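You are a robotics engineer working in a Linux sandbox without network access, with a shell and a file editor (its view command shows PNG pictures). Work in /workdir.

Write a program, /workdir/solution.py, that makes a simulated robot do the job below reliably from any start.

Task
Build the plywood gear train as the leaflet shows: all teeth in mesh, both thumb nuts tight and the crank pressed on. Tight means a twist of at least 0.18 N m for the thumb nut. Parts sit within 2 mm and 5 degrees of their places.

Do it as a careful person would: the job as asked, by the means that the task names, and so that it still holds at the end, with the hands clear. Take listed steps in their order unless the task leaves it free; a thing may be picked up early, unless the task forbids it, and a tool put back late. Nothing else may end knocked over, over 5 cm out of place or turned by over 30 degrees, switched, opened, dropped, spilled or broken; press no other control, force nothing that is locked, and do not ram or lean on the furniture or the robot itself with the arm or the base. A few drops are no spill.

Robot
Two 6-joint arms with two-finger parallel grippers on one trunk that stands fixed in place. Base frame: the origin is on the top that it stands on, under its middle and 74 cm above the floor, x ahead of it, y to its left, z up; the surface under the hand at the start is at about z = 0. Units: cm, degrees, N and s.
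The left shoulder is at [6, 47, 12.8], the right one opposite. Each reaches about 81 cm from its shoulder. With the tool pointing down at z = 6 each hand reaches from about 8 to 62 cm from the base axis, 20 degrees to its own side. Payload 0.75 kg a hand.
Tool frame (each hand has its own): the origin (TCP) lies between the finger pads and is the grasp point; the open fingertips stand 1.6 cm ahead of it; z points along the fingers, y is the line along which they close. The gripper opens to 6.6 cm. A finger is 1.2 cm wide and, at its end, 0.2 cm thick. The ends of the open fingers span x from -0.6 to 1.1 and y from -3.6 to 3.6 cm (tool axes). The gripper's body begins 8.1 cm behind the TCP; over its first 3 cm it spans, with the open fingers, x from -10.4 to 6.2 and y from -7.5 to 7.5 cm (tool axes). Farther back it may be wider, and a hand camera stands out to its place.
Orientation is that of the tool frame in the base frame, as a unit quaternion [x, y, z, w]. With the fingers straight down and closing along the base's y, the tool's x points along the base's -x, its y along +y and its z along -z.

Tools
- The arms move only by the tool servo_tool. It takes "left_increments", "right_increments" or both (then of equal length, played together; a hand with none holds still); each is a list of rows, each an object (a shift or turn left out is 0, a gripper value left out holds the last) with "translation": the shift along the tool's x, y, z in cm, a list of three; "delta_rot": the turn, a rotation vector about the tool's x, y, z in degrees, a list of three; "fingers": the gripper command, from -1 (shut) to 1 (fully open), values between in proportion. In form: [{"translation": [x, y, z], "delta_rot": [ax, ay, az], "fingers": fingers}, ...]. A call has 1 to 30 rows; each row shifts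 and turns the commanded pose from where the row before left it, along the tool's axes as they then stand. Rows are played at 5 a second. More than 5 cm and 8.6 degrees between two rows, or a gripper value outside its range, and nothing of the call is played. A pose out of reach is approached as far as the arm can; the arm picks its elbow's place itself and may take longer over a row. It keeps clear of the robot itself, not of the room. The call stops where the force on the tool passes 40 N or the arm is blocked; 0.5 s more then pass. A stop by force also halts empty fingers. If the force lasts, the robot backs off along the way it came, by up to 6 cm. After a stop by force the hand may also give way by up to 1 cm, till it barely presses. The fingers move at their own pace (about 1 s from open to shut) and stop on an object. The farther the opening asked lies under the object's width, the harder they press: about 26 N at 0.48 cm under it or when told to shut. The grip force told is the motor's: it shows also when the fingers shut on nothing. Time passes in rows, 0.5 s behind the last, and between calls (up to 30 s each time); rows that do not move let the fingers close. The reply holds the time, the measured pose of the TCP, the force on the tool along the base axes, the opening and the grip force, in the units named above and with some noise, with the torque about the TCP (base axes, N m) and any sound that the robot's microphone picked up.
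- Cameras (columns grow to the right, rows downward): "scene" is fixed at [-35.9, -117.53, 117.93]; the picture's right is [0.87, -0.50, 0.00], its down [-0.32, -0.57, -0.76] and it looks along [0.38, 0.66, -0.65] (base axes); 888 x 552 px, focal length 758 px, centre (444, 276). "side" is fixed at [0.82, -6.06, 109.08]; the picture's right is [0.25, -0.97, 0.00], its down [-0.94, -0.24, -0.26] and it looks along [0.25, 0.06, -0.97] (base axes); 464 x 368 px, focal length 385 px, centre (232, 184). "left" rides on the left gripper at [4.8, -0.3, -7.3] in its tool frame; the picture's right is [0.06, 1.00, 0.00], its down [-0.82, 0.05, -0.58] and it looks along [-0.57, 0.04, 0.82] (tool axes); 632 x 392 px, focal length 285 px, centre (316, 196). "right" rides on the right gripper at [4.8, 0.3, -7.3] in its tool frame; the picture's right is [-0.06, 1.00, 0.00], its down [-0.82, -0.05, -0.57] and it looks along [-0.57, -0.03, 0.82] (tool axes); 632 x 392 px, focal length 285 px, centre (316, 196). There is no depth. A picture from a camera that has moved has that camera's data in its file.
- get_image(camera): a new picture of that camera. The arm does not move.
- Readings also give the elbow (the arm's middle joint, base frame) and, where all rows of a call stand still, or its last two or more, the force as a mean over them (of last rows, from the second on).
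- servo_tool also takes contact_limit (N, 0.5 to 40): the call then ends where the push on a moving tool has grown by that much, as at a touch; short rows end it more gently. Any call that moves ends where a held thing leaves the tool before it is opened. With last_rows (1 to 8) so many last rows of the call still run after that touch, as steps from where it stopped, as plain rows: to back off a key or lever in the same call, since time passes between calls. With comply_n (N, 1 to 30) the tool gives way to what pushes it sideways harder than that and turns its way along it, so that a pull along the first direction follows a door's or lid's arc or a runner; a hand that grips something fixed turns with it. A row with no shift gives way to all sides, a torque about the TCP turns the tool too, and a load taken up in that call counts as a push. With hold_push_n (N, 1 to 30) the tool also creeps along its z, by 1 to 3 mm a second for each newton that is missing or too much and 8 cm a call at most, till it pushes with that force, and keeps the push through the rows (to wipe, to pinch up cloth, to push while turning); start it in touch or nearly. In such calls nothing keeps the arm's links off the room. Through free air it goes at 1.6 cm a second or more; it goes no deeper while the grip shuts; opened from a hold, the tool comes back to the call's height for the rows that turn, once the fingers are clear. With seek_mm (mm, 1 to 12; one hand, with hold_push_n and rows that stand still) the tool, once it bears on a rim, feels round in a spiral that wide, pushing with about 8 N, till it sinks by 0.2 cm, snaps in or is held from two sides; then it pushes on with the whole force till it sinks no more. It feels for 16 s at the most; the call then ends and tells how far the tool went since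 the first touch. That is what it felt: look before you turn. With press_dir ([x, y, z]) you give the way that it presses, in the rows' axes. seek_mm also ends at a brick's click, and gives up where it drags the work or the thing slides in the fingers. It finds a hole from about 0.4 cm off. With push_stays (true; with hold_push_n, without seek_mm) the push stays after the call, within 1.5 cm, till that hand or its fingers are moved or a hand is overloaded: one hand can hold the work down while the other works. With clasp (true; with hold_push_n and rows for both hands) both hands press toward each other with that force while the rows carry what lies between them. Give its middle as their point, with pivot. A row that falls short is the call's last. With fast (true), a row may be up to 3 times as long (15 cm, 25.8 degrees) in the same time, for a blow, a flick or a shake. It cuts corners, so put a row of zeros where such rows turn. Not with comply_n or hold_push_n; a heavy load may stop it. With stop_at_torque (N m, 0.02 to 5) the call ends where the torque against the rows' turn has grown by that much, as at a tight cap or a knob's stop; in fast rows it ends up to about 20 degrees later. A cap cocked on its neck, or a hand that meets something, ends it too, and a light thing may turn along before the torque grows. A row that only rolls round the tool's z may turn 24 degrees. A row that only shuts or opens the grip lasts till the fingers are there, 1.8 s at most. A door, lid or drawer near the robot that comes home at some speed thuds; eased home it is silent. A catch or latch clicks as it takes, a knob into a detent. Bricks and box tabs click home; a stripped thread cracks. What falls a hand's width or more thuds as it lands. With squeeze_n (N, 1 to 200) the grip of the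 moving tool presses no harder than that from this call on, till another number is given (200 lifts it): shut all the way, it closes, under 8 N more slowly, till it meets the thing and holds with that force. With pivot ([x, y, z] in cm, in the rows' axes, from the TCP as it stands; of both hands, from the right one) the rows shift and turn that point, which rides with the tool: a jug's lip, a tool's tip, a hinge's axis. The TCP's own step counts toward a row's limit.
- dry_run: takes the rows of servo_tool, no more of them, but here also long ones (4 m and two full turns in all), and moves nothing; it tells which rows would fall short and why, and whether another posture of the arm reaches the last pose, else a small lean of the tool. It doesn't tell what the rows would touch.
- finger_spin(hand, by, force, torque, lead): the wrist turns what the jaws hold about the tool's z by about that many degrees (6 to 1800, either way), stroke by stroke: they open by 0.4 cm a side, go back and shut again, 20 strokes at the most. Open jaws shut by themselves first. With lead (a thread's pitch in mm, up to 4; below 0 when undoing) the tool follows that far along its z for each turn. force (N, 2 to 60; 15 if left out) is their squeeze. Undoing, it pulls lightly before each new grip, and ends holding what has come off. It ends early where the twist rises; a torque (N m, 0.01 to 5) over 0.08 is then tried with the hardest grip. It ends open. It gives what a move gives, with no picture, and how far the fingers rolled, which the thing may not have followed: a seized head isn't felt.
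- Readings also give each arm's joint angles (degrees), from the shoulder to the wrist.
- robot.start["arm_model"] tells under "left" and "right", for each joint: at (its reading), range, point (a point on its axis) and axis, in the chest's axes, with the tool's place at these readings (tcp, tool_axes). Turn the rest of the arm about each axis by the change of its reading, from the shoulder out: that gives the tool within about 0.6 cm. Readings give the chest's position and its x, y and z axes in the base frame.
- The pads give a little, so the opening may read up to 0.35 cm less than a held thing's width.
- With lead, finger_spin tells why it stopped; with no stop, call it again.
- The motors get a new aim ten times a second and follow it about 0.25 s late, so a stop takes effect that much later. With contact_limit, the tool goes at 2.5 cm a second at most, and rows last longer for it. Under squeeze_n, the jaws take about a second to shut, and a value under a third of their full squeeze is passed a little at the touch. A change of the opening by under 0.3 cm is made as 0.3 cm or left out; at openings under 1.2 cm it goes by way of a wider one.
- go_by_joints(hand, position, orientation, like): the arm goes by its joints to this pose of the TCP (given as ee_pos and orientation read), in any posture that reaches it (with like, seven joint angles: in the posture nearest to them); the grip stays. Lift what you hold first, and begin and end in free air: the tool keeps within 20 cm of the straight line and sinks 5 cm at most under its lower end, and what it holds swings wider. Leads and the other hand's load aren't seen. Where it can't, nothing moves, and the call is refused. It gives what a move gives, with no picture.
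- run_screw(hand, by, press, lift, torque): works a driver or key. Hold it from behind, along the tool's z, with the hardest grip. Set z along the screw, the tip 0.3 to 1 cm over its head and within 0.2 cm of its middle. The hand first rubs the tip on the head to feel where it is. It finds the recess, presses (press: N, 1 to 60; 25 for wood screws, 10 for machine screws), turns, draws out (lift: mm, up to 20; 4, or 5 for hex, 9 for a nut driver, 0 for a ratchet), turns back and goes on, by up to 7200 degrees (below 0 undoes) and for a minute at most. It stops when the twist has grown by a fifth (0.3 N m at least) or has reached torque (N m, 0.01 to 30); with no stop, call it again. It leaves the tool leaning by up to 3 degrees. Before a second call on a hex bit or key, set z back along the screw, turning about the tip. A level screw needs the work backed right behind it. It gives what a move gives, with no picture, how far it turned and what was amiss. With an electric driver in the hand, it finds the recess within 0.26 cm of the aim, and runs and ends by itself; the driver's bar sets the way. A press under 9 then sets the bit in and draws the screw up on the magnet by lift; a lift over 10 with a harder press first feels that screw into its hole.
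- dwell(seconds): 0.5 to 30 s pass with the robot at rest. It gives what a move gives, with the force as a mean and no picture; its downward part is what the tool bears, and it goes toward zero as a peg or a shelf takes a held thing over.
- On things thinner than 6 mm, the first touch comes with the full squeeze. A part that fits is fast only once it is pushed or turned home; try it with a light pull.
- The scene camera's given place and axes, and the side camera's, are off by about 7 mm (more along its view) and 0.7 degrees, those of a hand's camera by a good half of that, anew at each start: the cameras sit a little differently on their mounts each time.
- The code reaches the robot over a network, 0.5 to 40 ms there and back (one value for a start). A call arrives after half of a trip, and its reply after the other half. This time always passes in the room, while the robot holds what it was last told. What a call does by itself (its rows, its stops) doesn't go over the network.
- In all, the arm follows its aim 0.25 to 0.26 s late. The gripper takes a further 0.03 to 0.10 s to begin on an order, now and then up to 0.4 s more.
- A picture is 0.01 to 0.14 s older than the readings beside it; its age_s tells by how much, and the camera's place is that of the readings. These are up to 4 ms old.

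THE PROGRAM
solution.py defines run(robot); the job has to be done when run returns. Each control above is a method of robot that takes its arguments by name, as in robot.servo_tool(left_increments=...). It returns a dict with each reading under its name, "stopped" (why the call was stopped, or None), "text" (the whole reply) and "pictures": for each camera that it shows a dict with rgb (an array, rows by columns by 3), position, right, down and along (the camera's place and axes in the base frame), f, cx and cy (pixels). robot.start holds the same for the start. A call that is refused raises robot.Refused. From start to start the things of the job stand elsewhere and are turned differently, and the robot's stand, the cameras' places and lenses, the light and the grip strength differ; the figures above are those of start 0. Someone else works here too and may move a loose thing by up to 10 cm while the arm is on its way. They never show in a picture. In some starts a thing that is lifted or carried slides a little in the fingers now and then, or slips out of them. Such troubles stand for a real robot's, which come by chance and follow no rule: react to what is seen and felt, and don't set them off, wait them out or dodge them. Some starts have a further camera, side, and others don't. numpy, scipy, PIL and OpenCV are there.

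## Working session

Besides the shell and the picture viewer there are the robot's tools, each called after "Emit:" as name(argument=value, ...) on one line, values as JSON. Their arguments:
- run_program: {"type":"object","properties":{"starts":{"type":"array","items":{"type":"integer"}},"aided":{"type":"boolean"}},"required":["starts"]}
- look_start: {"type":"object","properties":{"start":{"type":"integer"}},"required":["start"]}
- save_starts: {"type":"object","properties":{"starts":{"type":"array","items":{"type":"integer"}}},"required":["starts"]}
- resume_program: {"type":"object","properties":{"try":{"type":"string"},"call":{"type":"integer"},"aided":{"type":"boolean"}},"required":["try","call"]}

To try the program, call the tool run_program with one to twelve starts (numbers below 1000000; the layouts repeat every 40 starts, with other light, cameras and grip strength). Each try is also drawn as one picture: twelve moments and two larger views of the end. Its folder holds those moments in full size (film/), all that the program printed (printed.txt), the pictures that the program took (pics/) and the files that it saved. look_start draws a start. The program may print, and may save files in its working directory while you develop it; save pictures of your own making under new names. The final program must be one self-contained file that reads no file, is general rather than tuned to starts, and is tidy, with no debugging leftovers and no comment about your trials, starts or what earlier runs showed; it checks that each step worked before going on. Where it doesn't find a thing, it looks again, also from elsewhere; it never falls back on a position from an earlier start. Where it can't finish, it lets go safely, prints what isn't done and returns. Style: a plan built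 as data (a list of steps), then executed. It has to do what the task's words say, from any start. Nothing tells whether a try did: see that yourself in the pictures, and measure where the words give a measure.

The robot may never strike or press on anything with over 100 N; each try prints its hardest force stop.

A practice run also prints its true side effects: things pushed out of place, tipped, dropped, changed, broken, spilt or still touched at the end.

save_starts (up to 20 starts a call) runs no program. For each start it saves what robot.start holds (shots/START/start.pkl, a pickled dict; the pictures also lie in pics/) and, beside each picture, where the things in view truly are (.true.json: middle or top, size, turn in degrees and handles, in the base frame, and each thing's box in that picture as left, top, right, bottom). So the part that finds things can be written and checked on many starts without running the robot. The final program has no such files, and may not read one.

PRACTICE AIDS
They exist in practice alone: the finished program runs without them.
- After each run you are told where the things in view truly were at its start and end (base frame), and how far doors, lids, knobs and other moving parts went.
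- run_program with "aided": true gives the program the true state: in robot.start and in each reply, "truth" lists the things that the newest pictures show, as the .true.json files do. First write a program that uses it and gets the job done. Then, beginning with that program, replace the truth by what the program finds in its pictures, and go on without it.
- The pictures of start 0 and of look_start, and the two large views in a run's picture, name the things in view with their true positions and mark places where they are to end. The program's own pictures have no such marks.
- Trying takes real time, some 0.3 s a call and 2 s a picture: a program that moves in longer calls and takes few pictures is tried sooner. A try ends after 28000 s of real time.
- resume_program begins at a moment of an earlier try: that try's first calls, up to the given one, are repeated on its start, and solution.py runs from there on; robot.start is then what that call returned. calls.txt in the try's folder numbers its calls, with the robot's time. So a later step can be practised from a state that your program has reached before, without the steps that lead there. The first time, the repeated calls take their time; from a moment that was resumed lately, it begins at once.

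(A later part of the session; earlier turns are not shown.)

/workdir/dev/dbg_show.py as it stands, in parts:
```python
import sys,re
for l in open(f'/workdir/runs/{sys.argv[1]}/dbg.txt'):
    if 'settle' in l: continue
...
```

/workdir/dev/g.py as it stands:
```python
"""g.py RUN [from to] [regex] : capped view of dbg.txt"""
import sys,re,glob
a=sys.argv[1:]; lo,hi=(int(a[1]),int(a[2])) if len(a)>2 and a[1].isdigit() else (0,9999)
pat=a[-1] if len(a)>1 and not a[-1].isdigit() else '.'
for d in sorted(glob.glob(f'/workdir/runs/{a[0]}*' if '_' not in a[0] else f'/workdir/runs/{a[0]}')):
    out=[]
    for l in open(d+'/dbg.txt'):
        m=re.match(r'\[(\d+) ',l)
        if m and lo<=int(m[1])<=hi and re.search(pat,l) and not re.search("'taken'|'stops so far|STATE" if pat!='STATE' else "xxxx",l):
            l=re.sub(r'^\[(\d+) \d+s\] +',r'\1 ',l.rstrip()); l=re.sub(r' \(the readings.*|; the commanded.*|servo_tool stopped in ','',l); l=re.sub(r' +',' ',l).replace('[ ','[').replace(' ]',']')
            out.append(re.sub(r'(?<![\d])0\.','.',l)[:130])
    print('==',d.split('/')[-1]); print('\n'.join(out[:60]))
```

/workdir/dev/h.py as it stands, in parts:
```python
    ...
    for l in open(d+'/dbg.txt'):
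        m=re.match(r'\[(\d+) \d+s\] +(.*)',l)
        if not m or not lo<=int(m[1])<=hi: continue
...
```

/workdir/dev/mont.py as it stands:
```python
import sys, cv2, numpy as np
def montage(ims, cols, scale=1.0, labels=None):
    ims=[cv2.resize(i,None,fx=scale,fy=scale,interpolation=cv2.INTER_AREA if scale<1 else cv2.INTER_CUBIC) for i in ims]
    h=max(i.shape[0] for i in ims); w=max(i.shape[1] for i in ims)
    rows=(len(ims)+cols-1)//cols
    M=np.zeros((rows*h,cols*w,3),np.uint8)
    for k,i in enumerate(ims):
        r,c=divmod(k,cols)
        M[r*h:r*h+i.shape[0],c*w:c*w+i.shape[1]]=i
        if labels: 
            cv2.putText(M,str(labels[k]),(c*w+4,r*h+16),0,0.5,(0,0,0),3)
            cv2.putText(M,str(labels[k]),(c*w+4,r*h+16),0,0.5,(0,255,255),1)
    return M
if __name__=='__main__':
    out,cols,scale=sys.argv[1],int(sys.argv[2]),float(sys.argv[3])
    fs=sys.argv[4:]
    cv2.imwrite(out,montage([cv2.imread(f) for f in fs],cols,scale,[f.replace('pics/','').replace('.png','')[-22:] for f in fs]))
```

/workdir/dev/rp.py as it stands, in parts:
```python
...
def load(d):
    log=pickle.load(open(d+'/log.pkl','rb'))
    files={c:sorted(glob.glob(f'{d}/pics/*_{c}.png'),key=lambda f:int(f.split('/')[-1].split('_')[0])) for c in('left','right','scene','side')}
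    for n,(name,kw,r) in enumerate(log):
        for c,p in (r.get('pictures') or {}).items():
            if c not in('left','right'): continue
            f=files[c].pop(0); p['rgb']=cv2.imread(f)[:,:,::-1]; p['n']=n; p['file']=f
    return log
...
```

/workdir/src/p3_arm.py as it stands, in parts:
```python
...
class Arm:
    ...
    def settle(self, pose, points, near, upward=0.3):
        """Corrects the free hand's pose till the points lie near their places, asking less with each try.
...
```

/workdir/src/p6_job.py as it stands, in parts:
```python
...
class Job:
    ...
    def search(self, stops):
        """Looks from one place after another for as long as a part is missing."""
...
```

Emit:
run_program(starts=[238,239,240,241,242,243,244,245,246,247,269,271])

```text
start 238: the program ran to its end; ended at 669 s after 454 calls; force stops 0; side effects: none; picture: runs/051_start238/film.png
truly, at the start (base frame, cm): short spacer middle [40.1, 37.5, 0.6], turned -101.0 degrees; tall spacer middle [21.9, 22.6, 1.1], turned 105.0 degrees; black pillar middle [30.3, -11.7, 2.1], turned -170.0 degrees; black pillar middle [15.0, -13.5, 2.1], turned 178.0 degrees; blue gear middle [15.8, 25.3, 2.2], turned -175.0 degrees; yellow gear middle [36.2, 25.5, 0.9], turned 28.0 degrees; green gear middle [30.9, 45.2, 0.9], turned 8.0 degrees; red gear middle [23.9, -20.5, 0.9], turned 147.0 degrees; gear bridge middle [36.4, -0.6, 1.7], turned -93.0 degrees; thumb nut middle [8.8, 8.7, 0.7], turned -149.0 degrees; thumb nut middle [35.4, -20.6, 0.7], turned -18.0 degrees; orange crank middle [9.9, -20.8, 1.0], turned -63.0 degrees
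truly, at the end (base frame, cm): short spacer middle [25.0, 4.5, 2.4], turned -101.0 degrees; tall spacer middle [25.0, -1.1, 2.9], turned 106.0 degrees; black pillar middle [25.0, 16.2, 3.9], turned 157.0 degrees; black pillar middle [25.0, -6.2, 3.9], turned -172.0 degrees; blue gear middle [19.1, 7.1, 4.0], turned -170.0 degrees; yellow gear middle [25.0, 10.5, 2.7], turned 36.0 degrees; green gear middle [25.0, 4.5, 3.8], turned -19.0 degrees; red gear middle [25.0, -1.1, 4.9], turned 160.0 degrees; gear bridge middle [25.0, 5.1, 6.2], turned -90.0 degrees; thumb nut middle [25.0, 16.2, 7.2], turned 166.0 degrees; thumb nut middle [25.0, -6.2, 7.2], turned 5.0 degrees; orange crank middle [19.1, 6.0, 6.3], turned -89.0 degrees
0 troubles

start 239: the program ran to its end; ended at 726 s after 459 calls; force stops 0; side effects: none; picture: runs/051_start239/film.png
truly, at the start (base frame, cm): short spacer middle [10.5, 29.5, 0.6], turned 159.0 degrees; tall spacer middle [10.1, 22.6, 1.1], turned -5.0 degrees; black pillar middle [30.4, -42.0, 2.1], turned 170.0 degrees; black pillar middle [11.5, -25.6, 2.1], turned -85.0 degrees; blue gear middle [24.5, 42.7, 2.2], turned 178.0 degrees; yellow gear middle [19.9, 28.4, 0.9], turned -67.0 degrees; green gear middle [33.4, 31.2, 0.9], turned -135.0 degrees; red gear middle [20.8, -16.0, 0.9], turned -26.0 degrees; gear bridge middle [37.4, 2.5, 1.7], turned -99.0 degrees; thumb nut middle [27.5, -24.5, 0.7], turned -175.0 degrees; thumb nut middle [25.8, -34.5, 0.7], turned 127.0 degrees; orange crank middle [43.6, -14.2, 1.0], turned -174.0 degrees; bridge rest middle [37.4, 2.5, 0.7], turned -99.0 degrees; leaflet middle [60.9, 8.7, 13.3], turned -91.0 degrees
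truly, at the end (base frame, cm): tall spacer middle [25.0, -1.1, 2.9], turned -5.0 degrees; black pillar middle [25.0, 16.1, 3.9], turned -121.0 degrees; blue gear middle [19.1, 7.1, 4.0], turned 165.0 degrees; yellow gear middle [25.0, 10.5, 2.7], turned -72.0 degrees; green gear middle [25.0, 4.5, 3.8], turned -143.0 degrees; red gear middle [25.0, -1.1, 4.9], turned -10.0 degrees; gear bridge middle [25.0, 5.1, 6.2], turned -90.0 degrees; thumb nut middle [25.0, 16.2, 7.2], turned -149.0 degrees; thumb nut middle [25.0, -6.2, 7.2], turned -126.0 degrees; orange crank middle [19.1, 6.0, 6.3], turned -90.0 degrees
0 troubles

start 240: the program ran to its end; ended at 735 s after 464 calls; force stops 0; side effects: none; picture: runs/051_start240/film.png
truly, at the start (base frame, cm): short spacer middle [28.4, 14.0, 0.6], turned 21.0 degrees; tall spacer middle [28.4, 27.4, 1.1], turned -133.0 degrees; black pillar middle [21.4, -11.8, 2.1], turned -52.0 degrees; black pillar middle [16.8, -8.5, 2.1], turned -48.0 degrees; blue gear middle [23.8, 39.9, 2.2], turned 75.0 degrees; yellow gear middle [16.9, 4.9, 0.9], turned 123.0 degrees; green gear middle [38.7, 23.9, 0.9], turned 99.0 degrees; red gear middle [5.0, -28.8, 0.9], turned 130.0 degrees; gear bridge middle [48.7, 4.6, 1.7], turned -86.0 degrees; thumb nut middle [54.5, -24.2, 0.7], turned 37.0 degrees; thumb nut middle [35.1, -27.7, 0.7], turned -39.0 degrees; orange crank middle [47.6, -31.4, 1.0], turned -18.0 degrees; bridge rest middle [48.7, 4.6, 0.7], turned -86.0 degrees; leaflet middle [67.6, 3.1, 13.3], turned -92.0 degrees
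truly, at the end (base frame, cm): short spacer middle [35.0, -5.5, 2.4], turned 8.0 degrees; tall spacer middle [35.0, -11.1, 2.9], turned -133.0 degrees; black pillar middle [35.0, -16.2, 3.9], turned -16.0 degrees; black pillar middle [35.0, 6.2, 3.9], turned -47.0 degrees; blue gear middle [29.1, -2.9, 4.0], turned 79.0 degrees; yellow gear middle [35.0, 0.5, 2.7], turned 96.0 degrees; green gear middle [35.0, -5.5, 3.8], turned 96.0 degrees; red gear middle [35.0, -11.1, 4.9], turned 137.0 degrees; gear bridge middle [35.0, -5.0, 6.2], turned -90.0 degrees; thumb nut middle [35.0, 6.2, 7.2], turned 36.0 degrees; thumb nut middle [35.0, -16.2, 7.2], turned -16.0 degrees; orange crank middle [29.1, -4.0, 6.3], turned -90.0 degrees
0 troubles

start 241: the program ran to its end; ended at 754 s after 498 calls; force stops 0; side effects: none; picture: runs/051_start241/film.png
truly, at the start (base frame, cm): short spacer middle [20.9, 10.5, 0.6], turned 145.0 degrees; tall spacer middle [31.6, 35.8, 1.1], turned -173.0 degrees; black pillar middle [41.6, -38.2, 2.1], turned 44.0 degrees; black pillar middle [35.1, -38.2, 2.1], turned 46.0 degrees; blue gear middle [38.6, 32.8, 2.2], turned -124.0 degrees; yellow gear middle [45.4, 49.6, 0.9], turned 146.0 degrees; green gear middle [20.3, 33.6, 0.9], turned -23.0 degrees; red gear middle [28.7, -24.9, 0.9], turned 48.0 degrees; gear bridge middle [47.1, 11.7, 1.7], turned -67.0 degrees; thumb nut middle [37.3, -22.4, 0.7], turned 175.0 degrees; thumb nut middle [19.0, -42.2, 0.7], turned 152.0 degrees; orange crank middle [46.1, -6.6, 1.0], turned 116.0 degrees; bridge rest middle [47.1, 11.7, 0.7], turned -67.0 degrees; leaflet middle [65.7, -2.1, 13.3], turned -92.0 degrees
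truly, at the end (base frame, cm): short spacer middle [35.0, 4.5, 2.4], turned 133.0 degrees; black pillar middle [35.0, -6.3, 3.9], turned 112.0 degrees; black pillar middle [35.0, 16.2, 3.9], turned 47.0 degrees; blue gear middle [29.1, 7.1, 4.0], turned -126.0 degrees; yellow gear middle [35.0, 10.5, 2.7], turned 132.0 degrees; green gear middle [35.0, 4.5, 3.8], turned -30.0 degrees; red gear middle [35.0, -1.1, 4.9], turned 67.0 degrees; gear bridge middle [35.0, 5.0, 6.2], turned -90.0 degrees; thumb nut middle [35.0, 16.2, 7.2], turned -154.0 degrees; thumb nut middle [35.0, -6.2, 7.2], turned -146.0 degrees; orange crank middle [29.2, 5.9, 6.3], turned -90.0 degrees
0 troubles

start 242: the program ran to its end; ended at 687 s after 453 calls; force stops 0; side effects: none; picture: runs/051_start242/film.png
truly, at the start (base frame, cm): short spacer middle [15.0, 23.2, 0.6], turned 61.0 degrees; tall spacer middle [43.5, 34.7, 1.1], turned -82.0 degrees; black pillar middle [24.1, -22.5, 2.1], turned -50.0 degrees; black pillar middle [15.8, -11.5, 2.1], turned -135.0 degrees; blue gear middle [15.1, 11.9, 2.2], turned -146.0 degrees; yellow gear middle [59.9, 20.7, 0.9], turned -77.0 degrees; green gear middle [28.4, 41.7, 0.9], turned 93.0 degrees; red gear middle [28.1, -44.8, 0.9], turned -82.0 degrees; gear bridge middle [46.1, 8.4, 1.7], turned -81.0 degrees; thumb nut middle [24.9, -17.9, 0.7], turned 101.0 degrees; thumb nut middle [32.8, -26.4, 0.7], turned -147.0 degrees; orange crank middle [50.6, -19.9, 1.0], turned -9.0 degrees; bridge rest middle [46.1, 8.4, 0.7], turned -81.0 degrees; leaflet middle [66.8, -8.4, 13.3], turned -89.0 degrees
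truly, at the end (base frame, cm): short spacer middle [35.0, -0.5, 2.4], turned 61.0 degrees; black pillar middle [35.0, -11.2, 3.9], turned -50.0 degrees; black pillar middle [35.0, 11.2, 3.9], turned -122.0 degrees; blue gear middle [29.1, 2.1, 4.0], turned -146.0 degrees; yellow gear middle [35.0, 5.5, 2.7], turned -144.0 degrees; green gear middle [35.0, -0.5, 3.8], turned 54.0 degrees; red gear middle [35.0, -6.1, 4.9], turned -39.0 degrees; gear bridge middle [34.9, 0.0, 6.2], turned -90.0 degrees; thumb nut middle [35.0, 11.2, 7.2], turned 127.0 degrees; thumb nut middle [35.0, -11.2, 7.2], turned -60.0 degrees; orange crank middle [29.1, 1.0, 6.3], turned -90.0 degrees
0 troubles

start 243: the program ran to its end; ended at 773 s after 554 calls; force stops 0; side effects: none; picture: runs/051_start243/film.png
truly, at the start (base frame, cm): short spacer middle [51.5, 18.3, 0.6], turned 33.0 degrees; tall spacer middle [12.1, 33.5, 1.1], turned 9.0 degrees; black pillar middle [46.1, -26.0, 2.1], turned -99.0 degrees; black pillar middle [39.6, -18.5, 2.1], turned -87.0 degrees; blue gear middle [18.3, 12.6, 2.2], turned -30.0 degrees; yellow gear middle [35.7, 20.6, 0.9], turned 138.0 degrees; green gear middle [21.1, 26.2, 0.9], turned -10.0 degrees; red gear middle [10.0, -27.6, 0.9], turned -17.0 degrees; gear bridge middle [47.0, -8.2, 1.7], turned -106.0 degrees; thumb nut middle [30.4, -18.6, 0.7], turned 77.0 degrees; thumb nut middle [12.9, -10.3, 0.7], turned -158.0 degrees; orange crank middle [22.8, -10.7, 1.0], turned 82.0 degrees; bridge rest middle [47.0, -8.2, 0.7], turned -106.0 degrees; leaflet middle [65.6, 5.8, 13.3], turned -90.0 degrees
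truly, at the end (base frame, cm): short spacer middle [35.0, -0.5, 2.4], turned 34.0 degrees; tall spacer middle [35.0, -6.1, 2.9], turned 56.0 degrees; black pillar middle [35.0, -11.2, 3.9], turned -26.0 degrees; black pillar middle [35.0, 11.1, 3.9], turned -86.0 degrees; blue gear middle [29.1, 2.1, 4.0], turned -28.0 degrees; yellow gear middle [35.0, 5.5, 2.7], turned 132.0 degrees; green gear middle [35.0, -0.5, 3.8], turned -12.0 degrees; red gear middle [35.0, -6.1, 4.9], turned -23.0 degrees; gear bridge middle [35.0, 0.1, 6.2], turned -90.0 degrees; thumb nut middle [35.0, -11.2, 7.2], turned 96.0 degrees; thumb nut middle [35.0, 11.2, 7.2], turned 150.0 degrees; orange crank middle [29.1, 0.9, 6.3], turned -90.0 degrees
0 troubles

start 244: the program ran to its end; ended at 710 s after 488 calls; force stops 0; side effects: none; picture: runs/051_start244/film.png
truly, at the start (base frame, cm): short spacer middle [14.7, 2.7, 0.6], turned 139.0 degrees; tall spacer middle [11.4, 18.1, 1.1], turned 50.0 degrees; black pillar middle [26.3, -8.9, 2.1], turned 82.0 degrees; black pillar middle [4.1, -27.5, 2.1], turned 56.0 degrees; blue gear middle [47.6, 28.6, 2.2], turned 51.0 degrees; yellow gear middle [38.4, 44.1, 0.9], turned 145.0 degrees; green gear middle [4.6, 26.7, 0.9], turned -104.0 degrees; red gear middle [44.1, -14.7, 0.9], turned 127.0 degrees; gear bridge middle [41.6, 5.5, 1.7], turned -94.0 degrees; thumb nut middle [22.9, -16.7, 0.7], turned -26.0 degrees; thumb nut middle [28.7, -35.3, 0.7], turned -142.0 degrees; orange crank middle [13.4, -3.5, 1.0], turned 158.0 degrees; bridge rest middle [41.6, 5.5, 0.7], turned -94.0 degrees; leaflet middle [65.0, 3.4, 13.3], turned -87.0 degrees
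truly, at the end (base frame, cm): black pillar middle [30.1, 21.2, 3.9], turned 93.0 degrees; black pillar middle [30.0, -1.2, 3.9], turned 56.0 degrees; blue gear middle [24.1, 12.1, 4.0], turned 54.0 degrees; yellow gear middle [30.0, 15.5, 2.7], turned 132.0 degrees; green gear middle [30.0, 9.5, 3.8], turned -102.0 degrees; red gear middle [30.0, 3.9, 4.9], turned 146.0 degrees; gear bridge middle [29.9, 10.0, 6.2], turned -90.0 degrees; thumb nut middle [30.0, 21.2, 7.2], turned 71.0 degrees; thumb nut middle [30.0, -1.2, 7.2], turned -106.0 degrees; orange crank middle [24.2, 10.9, 6.3], turned -89.0 degrees
1 troubles

start 245: the program ran to its end; ended at 742 s after 482 calls; force stops 0; side effects: none; picture: runs/051_start245/film.png
truly, at the start (base frame, cm): short spacer middle [46.6, 13.5, 0.6], turned -169.0 degrees; tall spacer middle [12.8, 30.4, 1.1], turned 173.0 degrees; black pillar middle [17.7, -30.1, 2.1], turned -162.0 degrees; black pillar middle [17.4, -19.5, 2.1], turned -112.0 degrees; blue gear middle [42.8, 24.4, 2.2], turned -4.0 degrees; yellow gear middle [14.3, 15.8, 0.9], turned -160.0 degrees; green gear middle [24.3, 28.8, 0.9], turned -116.0 degrees; red gear middle [11.8, -3.1, 0.9], turned 176.0 degrees; gear bridge middle [42.1, -12.0, 1.7], turned -112.0 degrees; thumb nut middle [36.0, -33.3, 0.7], turned 169.0 degrees; thumb nut middle [46.1, -27.6, 0.7], turned 173.0 degrees; orange crank middle [27.5, -26.3, 1.0], turned 153.0 degrees; bridge rest middle [42.1, -12.0, 0.7], turned -112.0 degrees; leaflet middle [62.2, -7.9, 13.3], turned -86.0 degrees
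truly, at the end (base frame, cm): short spacer middle [30.0, -0.5, 2.4], turned -169.0 degrees; tall spacer middle [30.0, -6.1, 2.9], turned -67.0 degrees; black pillar middle [30.0, -11.2, 3.9], turned -113.0 degrees; black pillar middle [30.0, 11.2, 3.9], turned -74.0 degrees; blue gear middle [24.1, 2.1, 4.0], turned -1.0 degrees; yellow gear middle [30.0, 5.5, 2.7], turned -156.0 degrees; green gear middle [30.0, -0.5, 3.8], turned -120.0 degrees; red gear middle [30.0, -6.1, 4.9], turned 176.0 degrees; gear bridge middle [30.0, 0.0, 6.2], turned -90.0 degrees; thumb nut middle [30.0, -11.2, 7.2], turned -178.0 degrees; thumb nut middle [30.0, 11.2, 7.2], turned -167.0 degrees; orange crank middle [24.2, 0.9, 6.3], turned -88.0 degrees; bridge rest middle [42.1, -12.0, 0.7], turned -112.0 degrees
1 troubles

start 246: the program ran to its end; ended at 725 s after 487 calls; force stops 0; side effects: none; picture: runs/051_start246/film.png
truly, at the start (base frame, cm): short spacer middle [34.8, 36.3, 0.6], turned 158.0 degrees; tall spacer middle [16.3, 7.4, 1.1], turned -163.0 degrees; black pillar middle [49.2, -14.2, 2.1], turned 46.0 degrees; black pillar middle [18.2, -40.4, 2.1], turned -100.0 degrees; blue gear middle [16.3, 34.5, 2.2], turned -133.0 degrees; yellow gear middle [32.0, 47.8, 0.9], turned 170.0 degrees; green gear middle [36.4, 27.2, 0.9], turned 6.0 degrees; red gear middle [27.3, -29.9, 0.9], turned -150.0 degrees; gear bridge middle [45.0, 7.0, 1.7], turned -96.0 degrees; thumb nut middle [44.5, -28.3, 0.7], turned 41.0 degrees; thumb nut middle [18.3, 2.7, 0.7], turned 74.0 degrees; orange crank middle [9.1, -10.7, 1.0], turned -105.0 degrees; bridge rest middle [45.0, 7.0, 0.7], turned -96.0 degrees; leaflet middle [68.6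, 8.2, 13.3], turned -96.0 degrees
truly, at the end (base frame, cm): short spacer middle [35.0, 4.5, 2.4], turned 145.0 degrees; tall spacer middle [35.0, -1.1, 2.9], turned -163.0 degrees; black pillar middle [35.0, 16.2, 3.9], turned 47.0 degrees; black pillar middle [35.0, -6.2, 3.9], turned -28.0 degrees; blue gear middle [29.1, 7.1, 4.0], turned -127.0 degrees; yellow gear middle [35.0, 10.5, 2.7], turned 168.0 degrees; green gear middle [35.0, 4.5, 3.8], turned -12.0 degrees; red gear middle [35.0, -1.1, 4.9], turned -123.0 degrees; gear bridge middle [35.0, 5.0, 6.2], turned -90.0 degrees; thumb nut middle [35.0, -6.2, 7.2], turned 78.0 degrees; thumb nut middle [35.0, 16.2, 7.2], turned 95.0 degrees; orange crank middle [29.2, 5.9, 6.3], turned -89.0 degrees
0 troubles

start 247: the program ran to its end; ended at 769 s after 541 calls; force stops 0; side effects: none; picture: runs/051_start247/film.png
truly, at the start (base frame, cm): short spacer middle [44.6, 17.3, 0.6], turned -83.0 degrees; tall spacer middle [33.8, 30.7, 1.1], turned -144.0 degrees; black pillar middle [29.7, -19.6, 2.1], turned -45.0 degrees; black pillar middle [45.5, 2.1, 2.1], turned -99.0 degrees; blue gear middle [46.2, 45.6, 2.2], turned 8.0 degrees; yellow gear middle [25.1, 36.8, 0.9], turned -107.0 degrees; green gear middle [1.1, 30.9, 0.9], turned 81.0 degrees; red gear middle [49.5, -14.8, 0.9], turned -23.0 degrees; gear bridge middle [39.2, 9.2, 1.7], turned -96.0 degrees; thumb nut middle [11.8, -35.7, 0.7], turned -114.0 degrees; thumb nut middle [30.6, -33.0, 0.7], turned -44.0 degrees; orange crank middle [14.3, -26.1, 1.0], turned 31.0 degrees; bridge rest middle [39.2, 9.2, 0.7], turned -96.0 degrees; leaflet middle [61.5, 17.7, 13.3], turned -93.0 degrees
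truly, at the end (base frame, cm): short spacer middle [30.0, 9.5, 2.4], turned -107.0 degrees; tall spacer middle [30.0, 3.9, 2.9], turned -169.0 degrees; black pillar middle [30.0, -1.2, 3.9], turned -32.0 degrees; black pillar middle [30.0, 21.2, 3.9], turned -98.0 degrees; blue gear middle [24.1, 12.1, 4.0], turned 0.0 degrees; yellow gear middle [30.0, 15.5, 2.7], turned -120.0 degrees; green gear middle [30.0, 9.5, 3.8], turned 78.0 degrees; red gear middle [30.0, 3.9, 4.9], turned -14.0 degrees; gear bridge middle [30.0, 10.0, 6.2], turned -90.0 degrees; thumb nut middle [30.0, -1.2, 7.2], turned -90.0 degrees; thumb nut middle [30.0, 21.2, 7.2], turned 14.0 degrees; orange crank middle [24.1, 10.9, 6.3], turned -89.0 degrees; bridge rest middle [39.2, 9.2, 0.7], turned -96.0 degrees
1 troubles

start 269: the program ran to its end; ended at 716 s after 472 calls; force stops 0; side effects: none; picture: runs/051_start269/film.png
truly, at the start (base frame, cm): short spacer middle [25.5, 24.3, 0.6], turned 114.0 degrees; tall spacer middle [24.9, 34.2, 1.1], turned 169.0 degrees; black pillar middle [23.9, -36.5, 2.1], turned -147.0 degrees; black pillar middle [16.3, -24.2, 2.1], turned -154.0 degrees; blue gear middle [6.7, 16.6, 2.2], turned -150.0 degrees; yellow gear middle [38.4, 21.2, 0.9], turned 0.0 degrees; green gear middle [50.8, 34.1, 0.9], turned -13.0 degrees; red gear middle [13.2, -8.6, 0.9], turned -3.0 degrees; gear bridge middle [40.6, -1.8, 1.7], turned -90.0 degrees; thumb nut middle [24.4, -27.4, 0.7], turned -135.0 degrees; thumb nut middle [4.8, -16.4, 0.7], turned -5.0 degrees; orange crank middle [24.9, -15.7, 1.0], turned -50.0 degrees; bridge rest middle [40.6, -1.8, 0.7], turned -90.0 degrees; leaflet middle [57.4, 3.2, 13.3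], turned -99.0 degrees
truly, at the end (base frame, cm): short spacer middle [30.0, 4.5, 2.4], turned 115.0 degrees; tall spacer middle [30.0, -1.1, 2.9], turned 145.0 degrees; black pillar middle [30.0, -6.2, 3.9], turned -74.0 degrees; black pillar middle [30.0, 16.2, 3.9], turned -153.0 degrees; blue gear middle [24.1, 7.1, 4.0], turned -152.0 degrees; yellow gear middle [30.0, 10.5, 2.7], turned -48.0 degrees; green gear middle [30.0, 4.5, 3.8], turned -48.0 degrees; red gear middle [30.0, -1.1, 4.9], turned -3.0 degrees; gear bridge middle [29.9, 5.0, 6.2], turned -90.0 degrees; thumb nut middle [30.0, -6.2, 7.2], turned -35.0 degrees; thumb nut middle [30.0, 16.2, 7.2], turned -60.0 degrees; orange crank middle [24.1, 5.9, 6.3], turned -90.0 degrees
1 troubles

start 271: the program ran to its end; ended at 857 s after 570 calls; force stops 0; side effects: none; picture: runs/051_start271/film.png
truly, at the start (base frame, cm): short spacer middle [26.4, 38.0, 0.6], turned 64.0 degrees; tall spacer middle [28.9, 13.0, 1.1], turned 67.0 degrees; black pillar middle [38.8, -27.5, 2.1], turned 139.0 degrees; black pillar middle [32.6, -49.9, 2.1], turned 149.0 degrees; blue gear middle [47.5, 11.7, 2.2], turned -167.0 degrees; yellow gear middle [33.4, 25.6, 0.9], turned 120.0 degrees; green gear middle [7.6, 25.1, 0.9], turned -164.0 degrees; red gear middle [16.8, -32.5, 0.9], turned -49.0 degrees; gear bridge middle [44.6, -8.8, 1.7], turned -89.0 degrees; thumb nut middle [32.6, -33.2, 0.7], turned -90.0 degrees; thumb nut middle [25.6, -42.7, 0.7], turned 127.0 degrees; orange crank middle [43.0, -36.9, 1.0], turned -158.0 degrees; bridge rest middle [44.6, -8.8, 0.7], turned -89.0 degrees; leaflet middle [63.2, -9.5, 13.3], turned -88.0 degrees
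truly, at the end (base frame, cm): short spacer middle [35.0, -5.5, 2.4], turned -14.0 degrees; tall spacer middle [35.0, -11.1, 2.9], turned 56.0 degrees; black pillar middle [35.0, 6.2, 3.9], turned 164.0 degrees; black pillar middle [35.0, -16.2, 3.9], turned -150.0 degrees; blue gear middle [29.1, -2.9, 4.0], turned 179.0 degrees; yellow gear middle [35.0, 0.5, 2.7], turned 96.0 degrees; green gear middle [35.0, -5.5, 3.8], turned -137.0 degrees; red gear middle [35.0, -11.1, 4.9], turned -34.0 degrees; gear bridge middle [35.0, -5.0, 6.2], turned -90.0 degrees; thumb nut middle [35.0, 6.2, 7.2], turned -87.0 degrees; thumb nut middle [35.0, -16.2, 7.2], turned -156.0 degrees; orange crank middle [29.1, -4.0, 6.3], turned -89.0 degrees
2 troubles
```

```bash
cd /workdir; cat > dev/sm.py <<'E'
"""sm.py RUN: one line per start"""
import sys,glob,re
for d in sorted(glob.glob(f'/workdir/runs/{sys.argv[1]}_start*')):
    out=[]
    for l in open(d+'/dbg.txt'):
        m=re.match(r'\[(\d+) \d+s\] +(.*)',l)
        if not m: continue
        c,t=m.groups()
        if t.startswith('twisted'): out.append('tw'+t.split()[1][1:])
        elif 'snap' in t and t.startswith('HEARD'): out.append('snap')
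        elif t.startswith('HEARD'): out.append(c+':'+t[16:-2])
        elif t.startswith('RETRY'): out.append(c+':R-'+t.split('the ')[1].replace(' on ',''))
        elif t.startswith(('TROUBLE','REACH','REFUSED')): out.append(c+':['+t.replace('TROUBLE the ','')[-58:]+']')
        elif t.startswith('seek'): out.append(c+':seek')
    print(d.split('start')[-1],' '.join(out))
E
python dev/sm.py 051
```

```text
238 tw.27 tw.28 snap
239 tw.34 tw.33 snap
240 tw.36 tw.26 snap
241 86:R-yellow gear tw.32 tw.28 snap
242 tw.36 tw.34 snap
243 290:R-thumb nut 303:R-thumb nut 315:R-thumb nut 328:R-thumb nut tw.34 tw.36 snap
244 24:[short spacer is no longer where it was] tw.29 354:R-thumb nut tw.27 snap
245 tw.37 328:[thumb nut is no longer where it was] tw.3 snap
246 244:R-bridge tw.28 tw.33 snap
247 tw.21 tw.16 tw.25 369:[ld meet the robot's body; short by 2.0 cm and 0.0 degrees)] 369:[right arm cannot get where it is to go] tw.22 snap
269 46:[tall spacer is no longer where it was] tw.37 tw.34 snap
271 39:R-short spacer 51:seek 52:R-short spacer 66:[short spacer is not to be seen on the middle axle] 90:[short spacer is no longer where it was] tw.28 tw.34 snap
```

```bash
cd /workdir; python dev/g.py 051_start271 22 66 'transfer|hold|locate|sink|level|seek|RETRY|TROUB|inspect' | tail -n +10 | cut -c1-100; python dev/g.py 051_start243 276 342 'transfer|hold|sink|level|RETRY|locate' | cut -c1-100
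```

```text
22 locate 202 .95 [-.11 .04 . .3 .19 .03] []
22 transfer short spacer 1 [26.4 38. -.1] left 20 2.0 5.0 True
32 hold 61 .84 [-.05 -. .01 .02 1.1 -.07]
32 locate 164 .97 [.25 .09 -.04 -.06 .04 .82] []
34 hold 60 .82 [. -. -. -.01 .01 .05]
34 locate 182 .97 [-.06 -.02 -.07 .15 .14 .03] []
37 sink .17 [.03 .09] [-5.5 10.7 .6]
38 sink .09 [.03 -.08] [-.9 -3.6 6.5]
39 hold 61 .84 [. -. -. -. -.12 .02]
39 locate 151 .99 [.09 .02 .07 -.16 -.01 .13] []
39 level .3 4.73
39 RETRY mount the short spacer on the middle axle
42 hold 61 .84 [-.01 -. .01 .01 -.28 -.02]
42 locate 208 .98 [.04 .01 .03 -.13 .05 -.02] []
44 hold 61 .84 [. . -.01 -.04 -.03 .14]
44 locate 175 .98 [. .01 .02 -.03 -.02 .01] []
47 sink .73 [.15 -.5] [-.3 1. 2.5]
48 sink .44 [.1 -.49] [2. -6.5 6.]
49 sink .42 [.15 -.6] [2.3 -6.3 6.8]
50 hold 61 .84 [.01 . . . 1.5 -.01]
50 locate 173 .98 [.04 . .02 .01 -.03 .03] []
50 level .1 5.02
51 seek -.88 [.09 -.24]
52 hold 64 .89 [.11 . -.27 -.06 23.46 .33]
52 locate 154 .96 [.02 .04 .02 -.06 -.11 .03] []
52 level 22.2 4.43
52 RETRY mount the short spacer on the middle axle
55 hold 67 .93 [.02 . -.04 -. .06 .01]
55 locate 208 1.0 [.21 .04 .14 . -.07 -.01] []
57 hold 66 .92 [-. -. . .01 .07 -.08]
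57 locate 224 .98 [-.01 -.01 .02 .02 . -.03] []
59 sink .31 [-.07 -.03] [.7 -.4 3.5]
60 sink -.27 [.02 .01] [.5 -1.7 4.8]
61 hold 66 .92 [-.01 . .01 -.03 -.22 .26]
61 locate 251 .93 [-.04 -.02 .02 . -.07 .03] []
61 level .3 4.34
63 sink -.15 [.01 -.05] [-2.8 2.7 7.1]
66 locate 276 .87 [.01 -.01 .01 -.15 .08 .06] []
66 inspect 17 .74 [.02 -.01 -.01 -. .08 .]
66 TROUBLE the short spacer is not to be seen on the middle axle
== 051_start243
277 locate 66 .57 [-.14 -.09 .05 .29 -.13 .26] [-.42 .14]
283 hold 77 .93 [-.1 .01 .05 .05 .02 .16]
283 locate 289 .75 [-.01 -.02 .12 .55 .05 .12] [-.19 -.51]
285 hold 79 .95 [.01 -. -.01 .04 .15 .1]
285 locate 302 .81 [.03 -.04 -.02 -.12 .12 -.11] [.16 .2]
288 sink .36 [.03 -.15] [1. -1.7 11.5]
289 sink .25 [.14 -.19] [.6 -.2 12.7]
290 hold 73 .88 [.12 .01 -.02 -.3 7.47 .72]
290 locate 305 .85 [.06 .03 -.04 -.35 .34 -.17] [.24]
290 level 7.0 5.72
290 RETRY mount the thumb nut on the left stud
293 hold 78 .94 [.04 . -.02 -.13 1.47 .18]
293 locate 367 .83 [-.02 . .11 .41 .06 .18] [-.44]
295 hold 77 .93 [.01 -. -.01 -.03 .1 -.17]
295 locate 333 .84 [-. .04 .08 .32 -.08 .15] [-.12]
300 sink .32 [.14 -.11] [1.4 -2.1 9.]
301 sink .22 [.2 -.14] [.1 .4 12.7]
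302 hold 78 .94 [.12 .01 -.03 .02 10.23 1.15]
302 locate 300 .83 [-.03 -.08 .13 .83 .14 .23] [.21]
302 level 9.6 5.7
303 hold 79 .95 [.03 . -.04 .07 .91 .43]
303 locate 295 .81 [-.02 -.06 .09 .59 .1 .21] []
303 level 10.5 5.74
303 RETRY mount the thumb nut on the left stud
306 hold 76 .92 [.02 . -.04 -.03 .41 .28]
306 locate 607 .77 [.06 .04 -.07 -.46 -.01 -.29] [-.24 -.63 .83 -.6]
308 hold 78 .94 [. . -.01 -.01 -.03 .4]
308 locate 592 .78 [-. -.01 -.04 -.17 -.06 -.16] [.98 -.45]
312 sink .35 [.09 -.09] [-1.5 1.3 10.3]
313 sink .24 [.08 -.18] [-2. 5.1 13.2]
314 hold 79 .92 [.07 -. -.04 .24 6.94 -.69]
314 locate 611 .77 [.04 .03 -.01 -.08 .03 -.23] [.17 -.12 -.45]
314 level 6.5 5.7
315 hold 78 .91 [.03 -. -.03 .19 1.77 -.21]
315 locate 606 .77 [.02 -.01 -.02 .03 -.05 -.03] [-.51]
315 level 8.3 5.71
315 RETRY mount the thumb nut on the left stud
318 hold 77 .94 [.02 -.01 -.02 .28 1.6 -.01]
318 locate 581 .79 [-.03 -.06 -.03 -.02 .02 .03] [-.39 -.17]
320 hold 75 .93 [.02 -. -.03 .11 .28 -.08]
320 locate 567 .76 [-. -.03 .01 -.05 .01 -.07] [.21 -.24 -.74]
324 sink .35 [.12 -.06] [-2.6 1.7 5.8]
325 sink .22 [.08 -.15] [-5.8 7.2 9.4]
326 sink .08 [.09 -.23] [-.3 1.1 13.7]
327 sink -.17 [.02 -.11] [-.4 2.1 10.2]
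328 hold 85 .83 [.09 . -.17 .17 15.56 -.45]
328 locate 583 .74 [.02 -.02 . .12 .11 .01] [.18 -.53]
328 level 15.3 5.38
328 RETRY mount the thumb nut on the left stud
331 hold 75 .73 [.02 . -.04 .07 .07 .04]
331 locate 576 .8 [.03 -.04 .11 .34 .12 .03] [.28 -.7]
333 hold 84 .82 [-.01 -.01 .01 .08 -.06 -.13]
333 locate 494 .76 [.01 .04 -.03 -.14 -. -.01] [-.19 -.14]
335 sink .2 [-.02 .02] [.2 -2.8 3.5]
336 sink -.14 [.01 .02] [-4.7 4.9 9.2]
337 hold 81 .78 [-.01 .01 .03 .03 .26 .8]
337 locate 465 .73 [.01 .02 -.02 -.19 .05 -.06] [-.15]
337 level .4 5.29
340 locate 687 .65 [.01 .04 -.02 -.08 -.04 -.05] [-.24 -.19 -.63]
342 locate 504 .78 [-.02 .06 -.02 -.31 -.2 -.22] [-.15 -.27 .72 -1.67]
```

```bash
cd /workdir/dev; cat ov.py; python - <<'E'
import pickle,glob,cv2,numpy as np
from rp import *
ims=[]
for run,cs in (('051_start243',(283,285,290)),('048_start34',(280,282,290))):
    L=load('/workdir/runs/'+run); ov=pickle.load(open(f'/workdir/runs/{run}/ov.pkl','rb'))
    for c in cs:
        p=list(L[c][2]['pictures'].values())[0]; s=3; x0,y0=228,45
        im=cv2.resize(p['rgb'][y0:y0+165,x0:x0+170,::-1].copy(),None,fx=s,fy=s,interpolation=cv2.INTER_CUBIC)
        for t,P,H in ov[c]:
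            for q,h in zip(P,H):
                cv2.circle(im,tuple(np.round(((q-(x0,y0)+.5)*s-.5)*8).astype(int)),9,((0,255,0) if t=='hold' else (255,255,0)) if h else (255,0,255),-1,cv2.LINE_AA,3)
        ims.append(im)
cv2.imwrite('/workdir/tmp/m.png',np.vstack([np.hstack(ims[:3]),np.hstack(ims[3:])]))
E
```

```text
"""ov.py RUN call call ... [--crop] : pictures with the fits drawn in"""
from rp import *
d=sys.argv[1]; d=d if '/' in d else '/workdir/runs/'+d
log=load(d); ov=pickle.load(open(d+'/ov.pkl','rb')); args=sys.argv[2:]
opt={a.split('=')[0]:eval(a.split('=')[1]) for a in args if '=' in a}
ns=[n for a in args if '=' not in a for n in (range(int(a.split('-')[0]),int(a.split('-')[1])+1) if '-' in a else [int(a)]) if n<len(log) and log[n][0]=='get_image']
s=opt.get('s',1); x,y,w,h=opt.get('crop',(0,0,632,392)); ims=[]
for n in ns:
    p=list(log[n][2]['pictures'].values())[0]; im=cv2.resize(np.ascontiguousarray(p['rgb'][:,:,::-1]),None,fx=s,fy=s,interpolation=cv2.INTER_CUBIC)
    for tag,px,hit in ov.get(n,[]) if opt.get('d',1) else []:
        for q,k in zip(px,hit): cv2.circle(im,tuple(np.round(((q+.5)*s-.5)*8).astype(int)),7,((255,255,0) if tag=='locate' else (0,255,0)) if k else (255,0,255),-1,cv2.LINE_AA,3)
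    ims.append(im[int(y*s):int((y+h)*s),int(x*s):int((x+w)*s)])
cv2.imwrite('/workdir/tmp/m.png',montage(ims,opt.get('c',max(1,int(1600//(w*s)))),1,ns))
```

View /workdir/tmp/m.png

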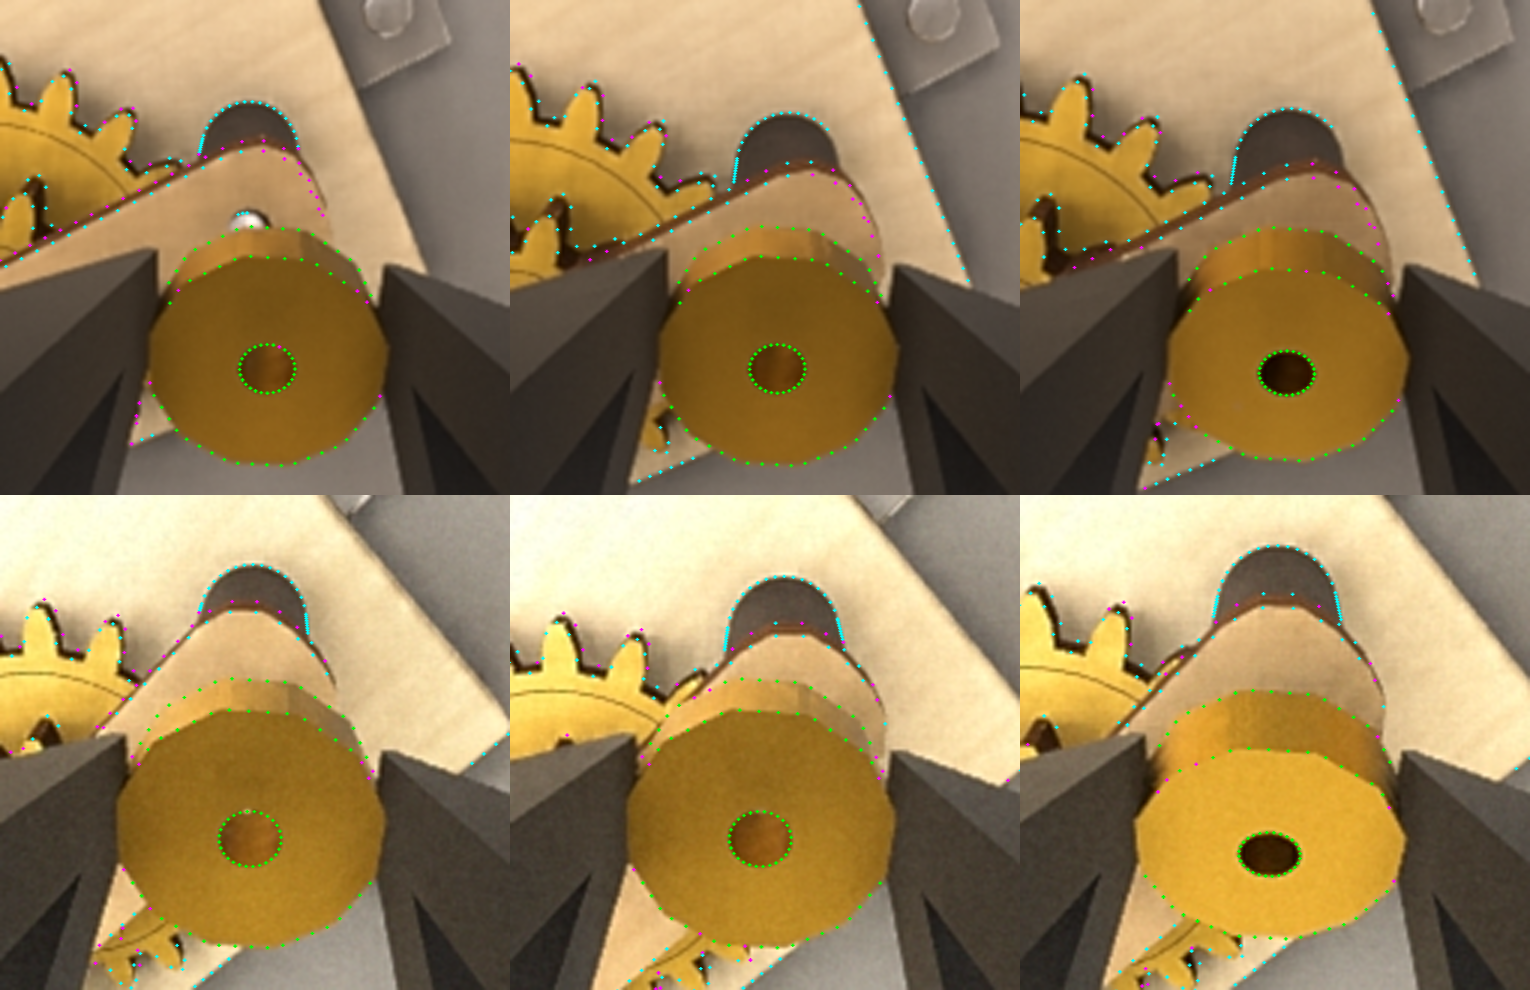

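```bash
cd /workdir/dev; cat > ns.py <<'E'
"""ns.py regex: entries onto pegs: last settle, first sinks in radial/tangential terms"""
import glob,re,sys,numpy as np,pickle
V=lambda s:np.array([float(x) for x in s.split()])
rows=[]
for d in sorted(glob.glob('/workdir/runs/0[345][01348]_start*')):
    try: L=open(d+'/dbg.txt').read().splitlines(); log=pickle.load(open(d+'/log.pkl','rb'))
    except Exception: continue
    step=None; settle=None; cur=None
    for l in L:
        m=re.match(r'\[(\d+) \d+s\] +(.*)',l)
        if not m: continue
        c,t=int(m[1]),m[2]
        if t.startswith('STATE'): step=t.split(' ',2)[2] if ' place ' in t else None; att=0; cur=None; done=False
        if not step or not re.search(sys.argv[1],step): continue
        if t.startswith('settle'): settle=V(re.search(r'\[(.*)\]',t)[1])
        if t.startswith('sink') and not done:
            a=re.findall(r'\[(.*?)\]',t); h=float(t.split()[1])
            if cur is None:
                side='left' if 'left_increments' in log[c][1] else 'right'
                p=np.array(log[c][2][side+'_ee_pos'][:2])-(6,47 if side=='left' else -47); u=p/np.linalg.norm(p)
                M=np.array([u,[-u[1],u[0]]]); M[1]*=1 if side=='left' else -1
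                cur=dict(run=d[-12:],c=c,att=att,side=side[0],M=M,settle=M@settle[:2],z=settle[2],sinks=[],R=np.linalg.norm(p),ok=True); rows.append(cur)
            cur['sinks'].append((h,*(cur['M']@V(a[0])),V(a[1])[2]))
        if t.startswith('level') and cur is not None and not done:
            tilt,h=map(float,t.split()[1:3]); cur['ok']=tilt<6 and cur['sinks'][-1][0]<0.1; done=True
        if t.startswith('RETRY'): att+=1; cur=None; done=False
np.set_printoptions(precision=2,suppress=True,linewidth=200)
for ok in (True,False):
    R=[r for r in rows if r['ok']==ok]
    if not R: continue
    S=np.array([r['settle'] for r in R]); F=np.array([r['sinks'][0] for r in R]); E=np.array([r['sinks'][-1] for r in R])
    print(ok,len(R),'settle',S.mean(0),S.std(0),'first',F.mean(0),F.std(0),'last',E.mean(0),E.std(0))
if len(sys.argv)>2:
  for r in rows:
    if not r['ok']: print(r['run'],r['c'],r['att'],r['side'],round(r['R']),r['settle'],round(r['z'],2),np.array(r['sinks'][0]))
E
python ns.py nut v; for k in spacer pillar gear crank bridge; do echo $k; python ns.py $k; done
```

```text
True 160 settle [-0.   -0.01] [0.05 0.04] first [0.01 0.   0.   4.42] [0.14 0.04 0.03 2.98] last [-0.1  -0.01  0.    6.68] [0.05 0.03 0.03 3.71]
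False 9 settle [-0.   -0.02] [0.05 0.06] first [0.33 0.13 0.01 7.84] [0.05 0.05 0.05 3.23] last [ 0.14  0.19 -0.02 12.1 ] [0.14 0.12 0.06 1.45]
048_start175 375 0 r 52 [-0.08 -0.  ] -0.1 [ 0.33  0.12 -0.02  2.3 ]
/048_start34 287 0 l 44 [ 0.08 -0.08] 0.06 [0.41 0.21 0.05 8.6 ]
/048_start34 298 1 l 43 [-0.06  0.05] -0.19 [ 0.28  0.13  0.01 10.3 ]
/048_start34 309 2 l 43 [-0.03 -0.05] -0.07 [ 0.29  0.09 -0.08 10.1 ]
050_start228 333 0 r 43 [-0.   -0.09] 0.03 [0.24 0.03 0.06 2.7 ]
051_start243 288 0 l 46 [ 0.06 -0.1 ] -0.0 [ 0.36  0.14 -0.07 11.5 ]
051_start243 300 1 l 46 [0.02 0.06] -0.2 [0.32 0.17 0.04 9.  ]
051_start243 312 2 l 46 [-0.02  0.02] -0.21 [ 0.35  0.13  0.01 10.3 ]
051_start243 324 3 l 46 [0.01 0.  ] 0.11 [0.35 0.12 0.05 5.8 ]
spacer
True 170 settle [-0. -0.] [0.05 0.04] first [ 0.19  0.03 -0.    3.09] [0.21 0.07 0.05 1.38] last [-0.32  0.03  0.    3.56] [0.17 0.04 0.02 1.44]
False 20 settle [-0.01  0.01] [0.05 0.03] first [ 0.44  0.14 -0.01  3.72] [0.14 0.15 0.07 2.07] last [ 0.33  0.26 -0.03  8.56] [0.14 0.14 0.07 2.96]
pillar
True 162 settle [-0.01  0.01] [0.05 0.05] first [0.2  0.02 0.   3.3 ] [0.19 0.06 0.05 1.44] last [-0.35  0.03  0.    3.22] [0.15 0.06 0.04 1.12]
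False 4 settle [-0.03  0.  ] [0.04 0.03] first [ 0.58 -0.02  0.02  4.85] [0.37 0.1  0.09 2.26] last [0.51 0.07 0.02 7.68] [0.34 0.06 0.08 5.65]
gear
True 332 settle [0.01 0.  ] [0.05 0.05] first [0.19 0.02 0.   2.97] [0.19 0.08 0.06 1.26] last [-0.32  0.03  0.01  3.18] [0.16 0.04 0.03 1.3 ]
False 7 settle [0.03 0.  ] [0.11 0.04] first [ 0.43  0.2  -0.01  3.24] [0.11 0.2  0.06 2.01] last [0.22 0.19 0.03 7.86] [0.28 0.26 0.08 3.58]
crank
True 80 settle [-0.01 -0.01] [0.04 0.04] first [ 0.17  0.01 -0.01  3.19] [0.16 0.07 0.05 1.02] last [-0.3  -0.   -0.01  3.17] [0.15 0.05 0.04 0.93]
False 3 settle [ 0.03 -0.  ] [0.04 0.02] first [ 0.4   0.14 -0.05  2.6 ] [0.16 0.27 0.03 0.16] last [0.01 0.11 0.01 5.5 ] [0.38 0.26 0.05 2.83]
bridge
True 86 settle [0.01 0.01] [0.04 0.05] first [ 0.2  -0.01  0.    3.72] [0.19 0.05 0.05 1.56] last [-0.33 -0.02  0.01  3.85] [0.16 0.05 0.05 2.06]
False 28 settle [-0.01 -0.  ] [0.05 0.05] first [ 0.47  0.1  -0.01  7.18] [0.05 0.11 0.05 3.08] last [ 0.45  0.12 -0.01 13.6 ] [0.04 0.13 0.05 3.03]
```

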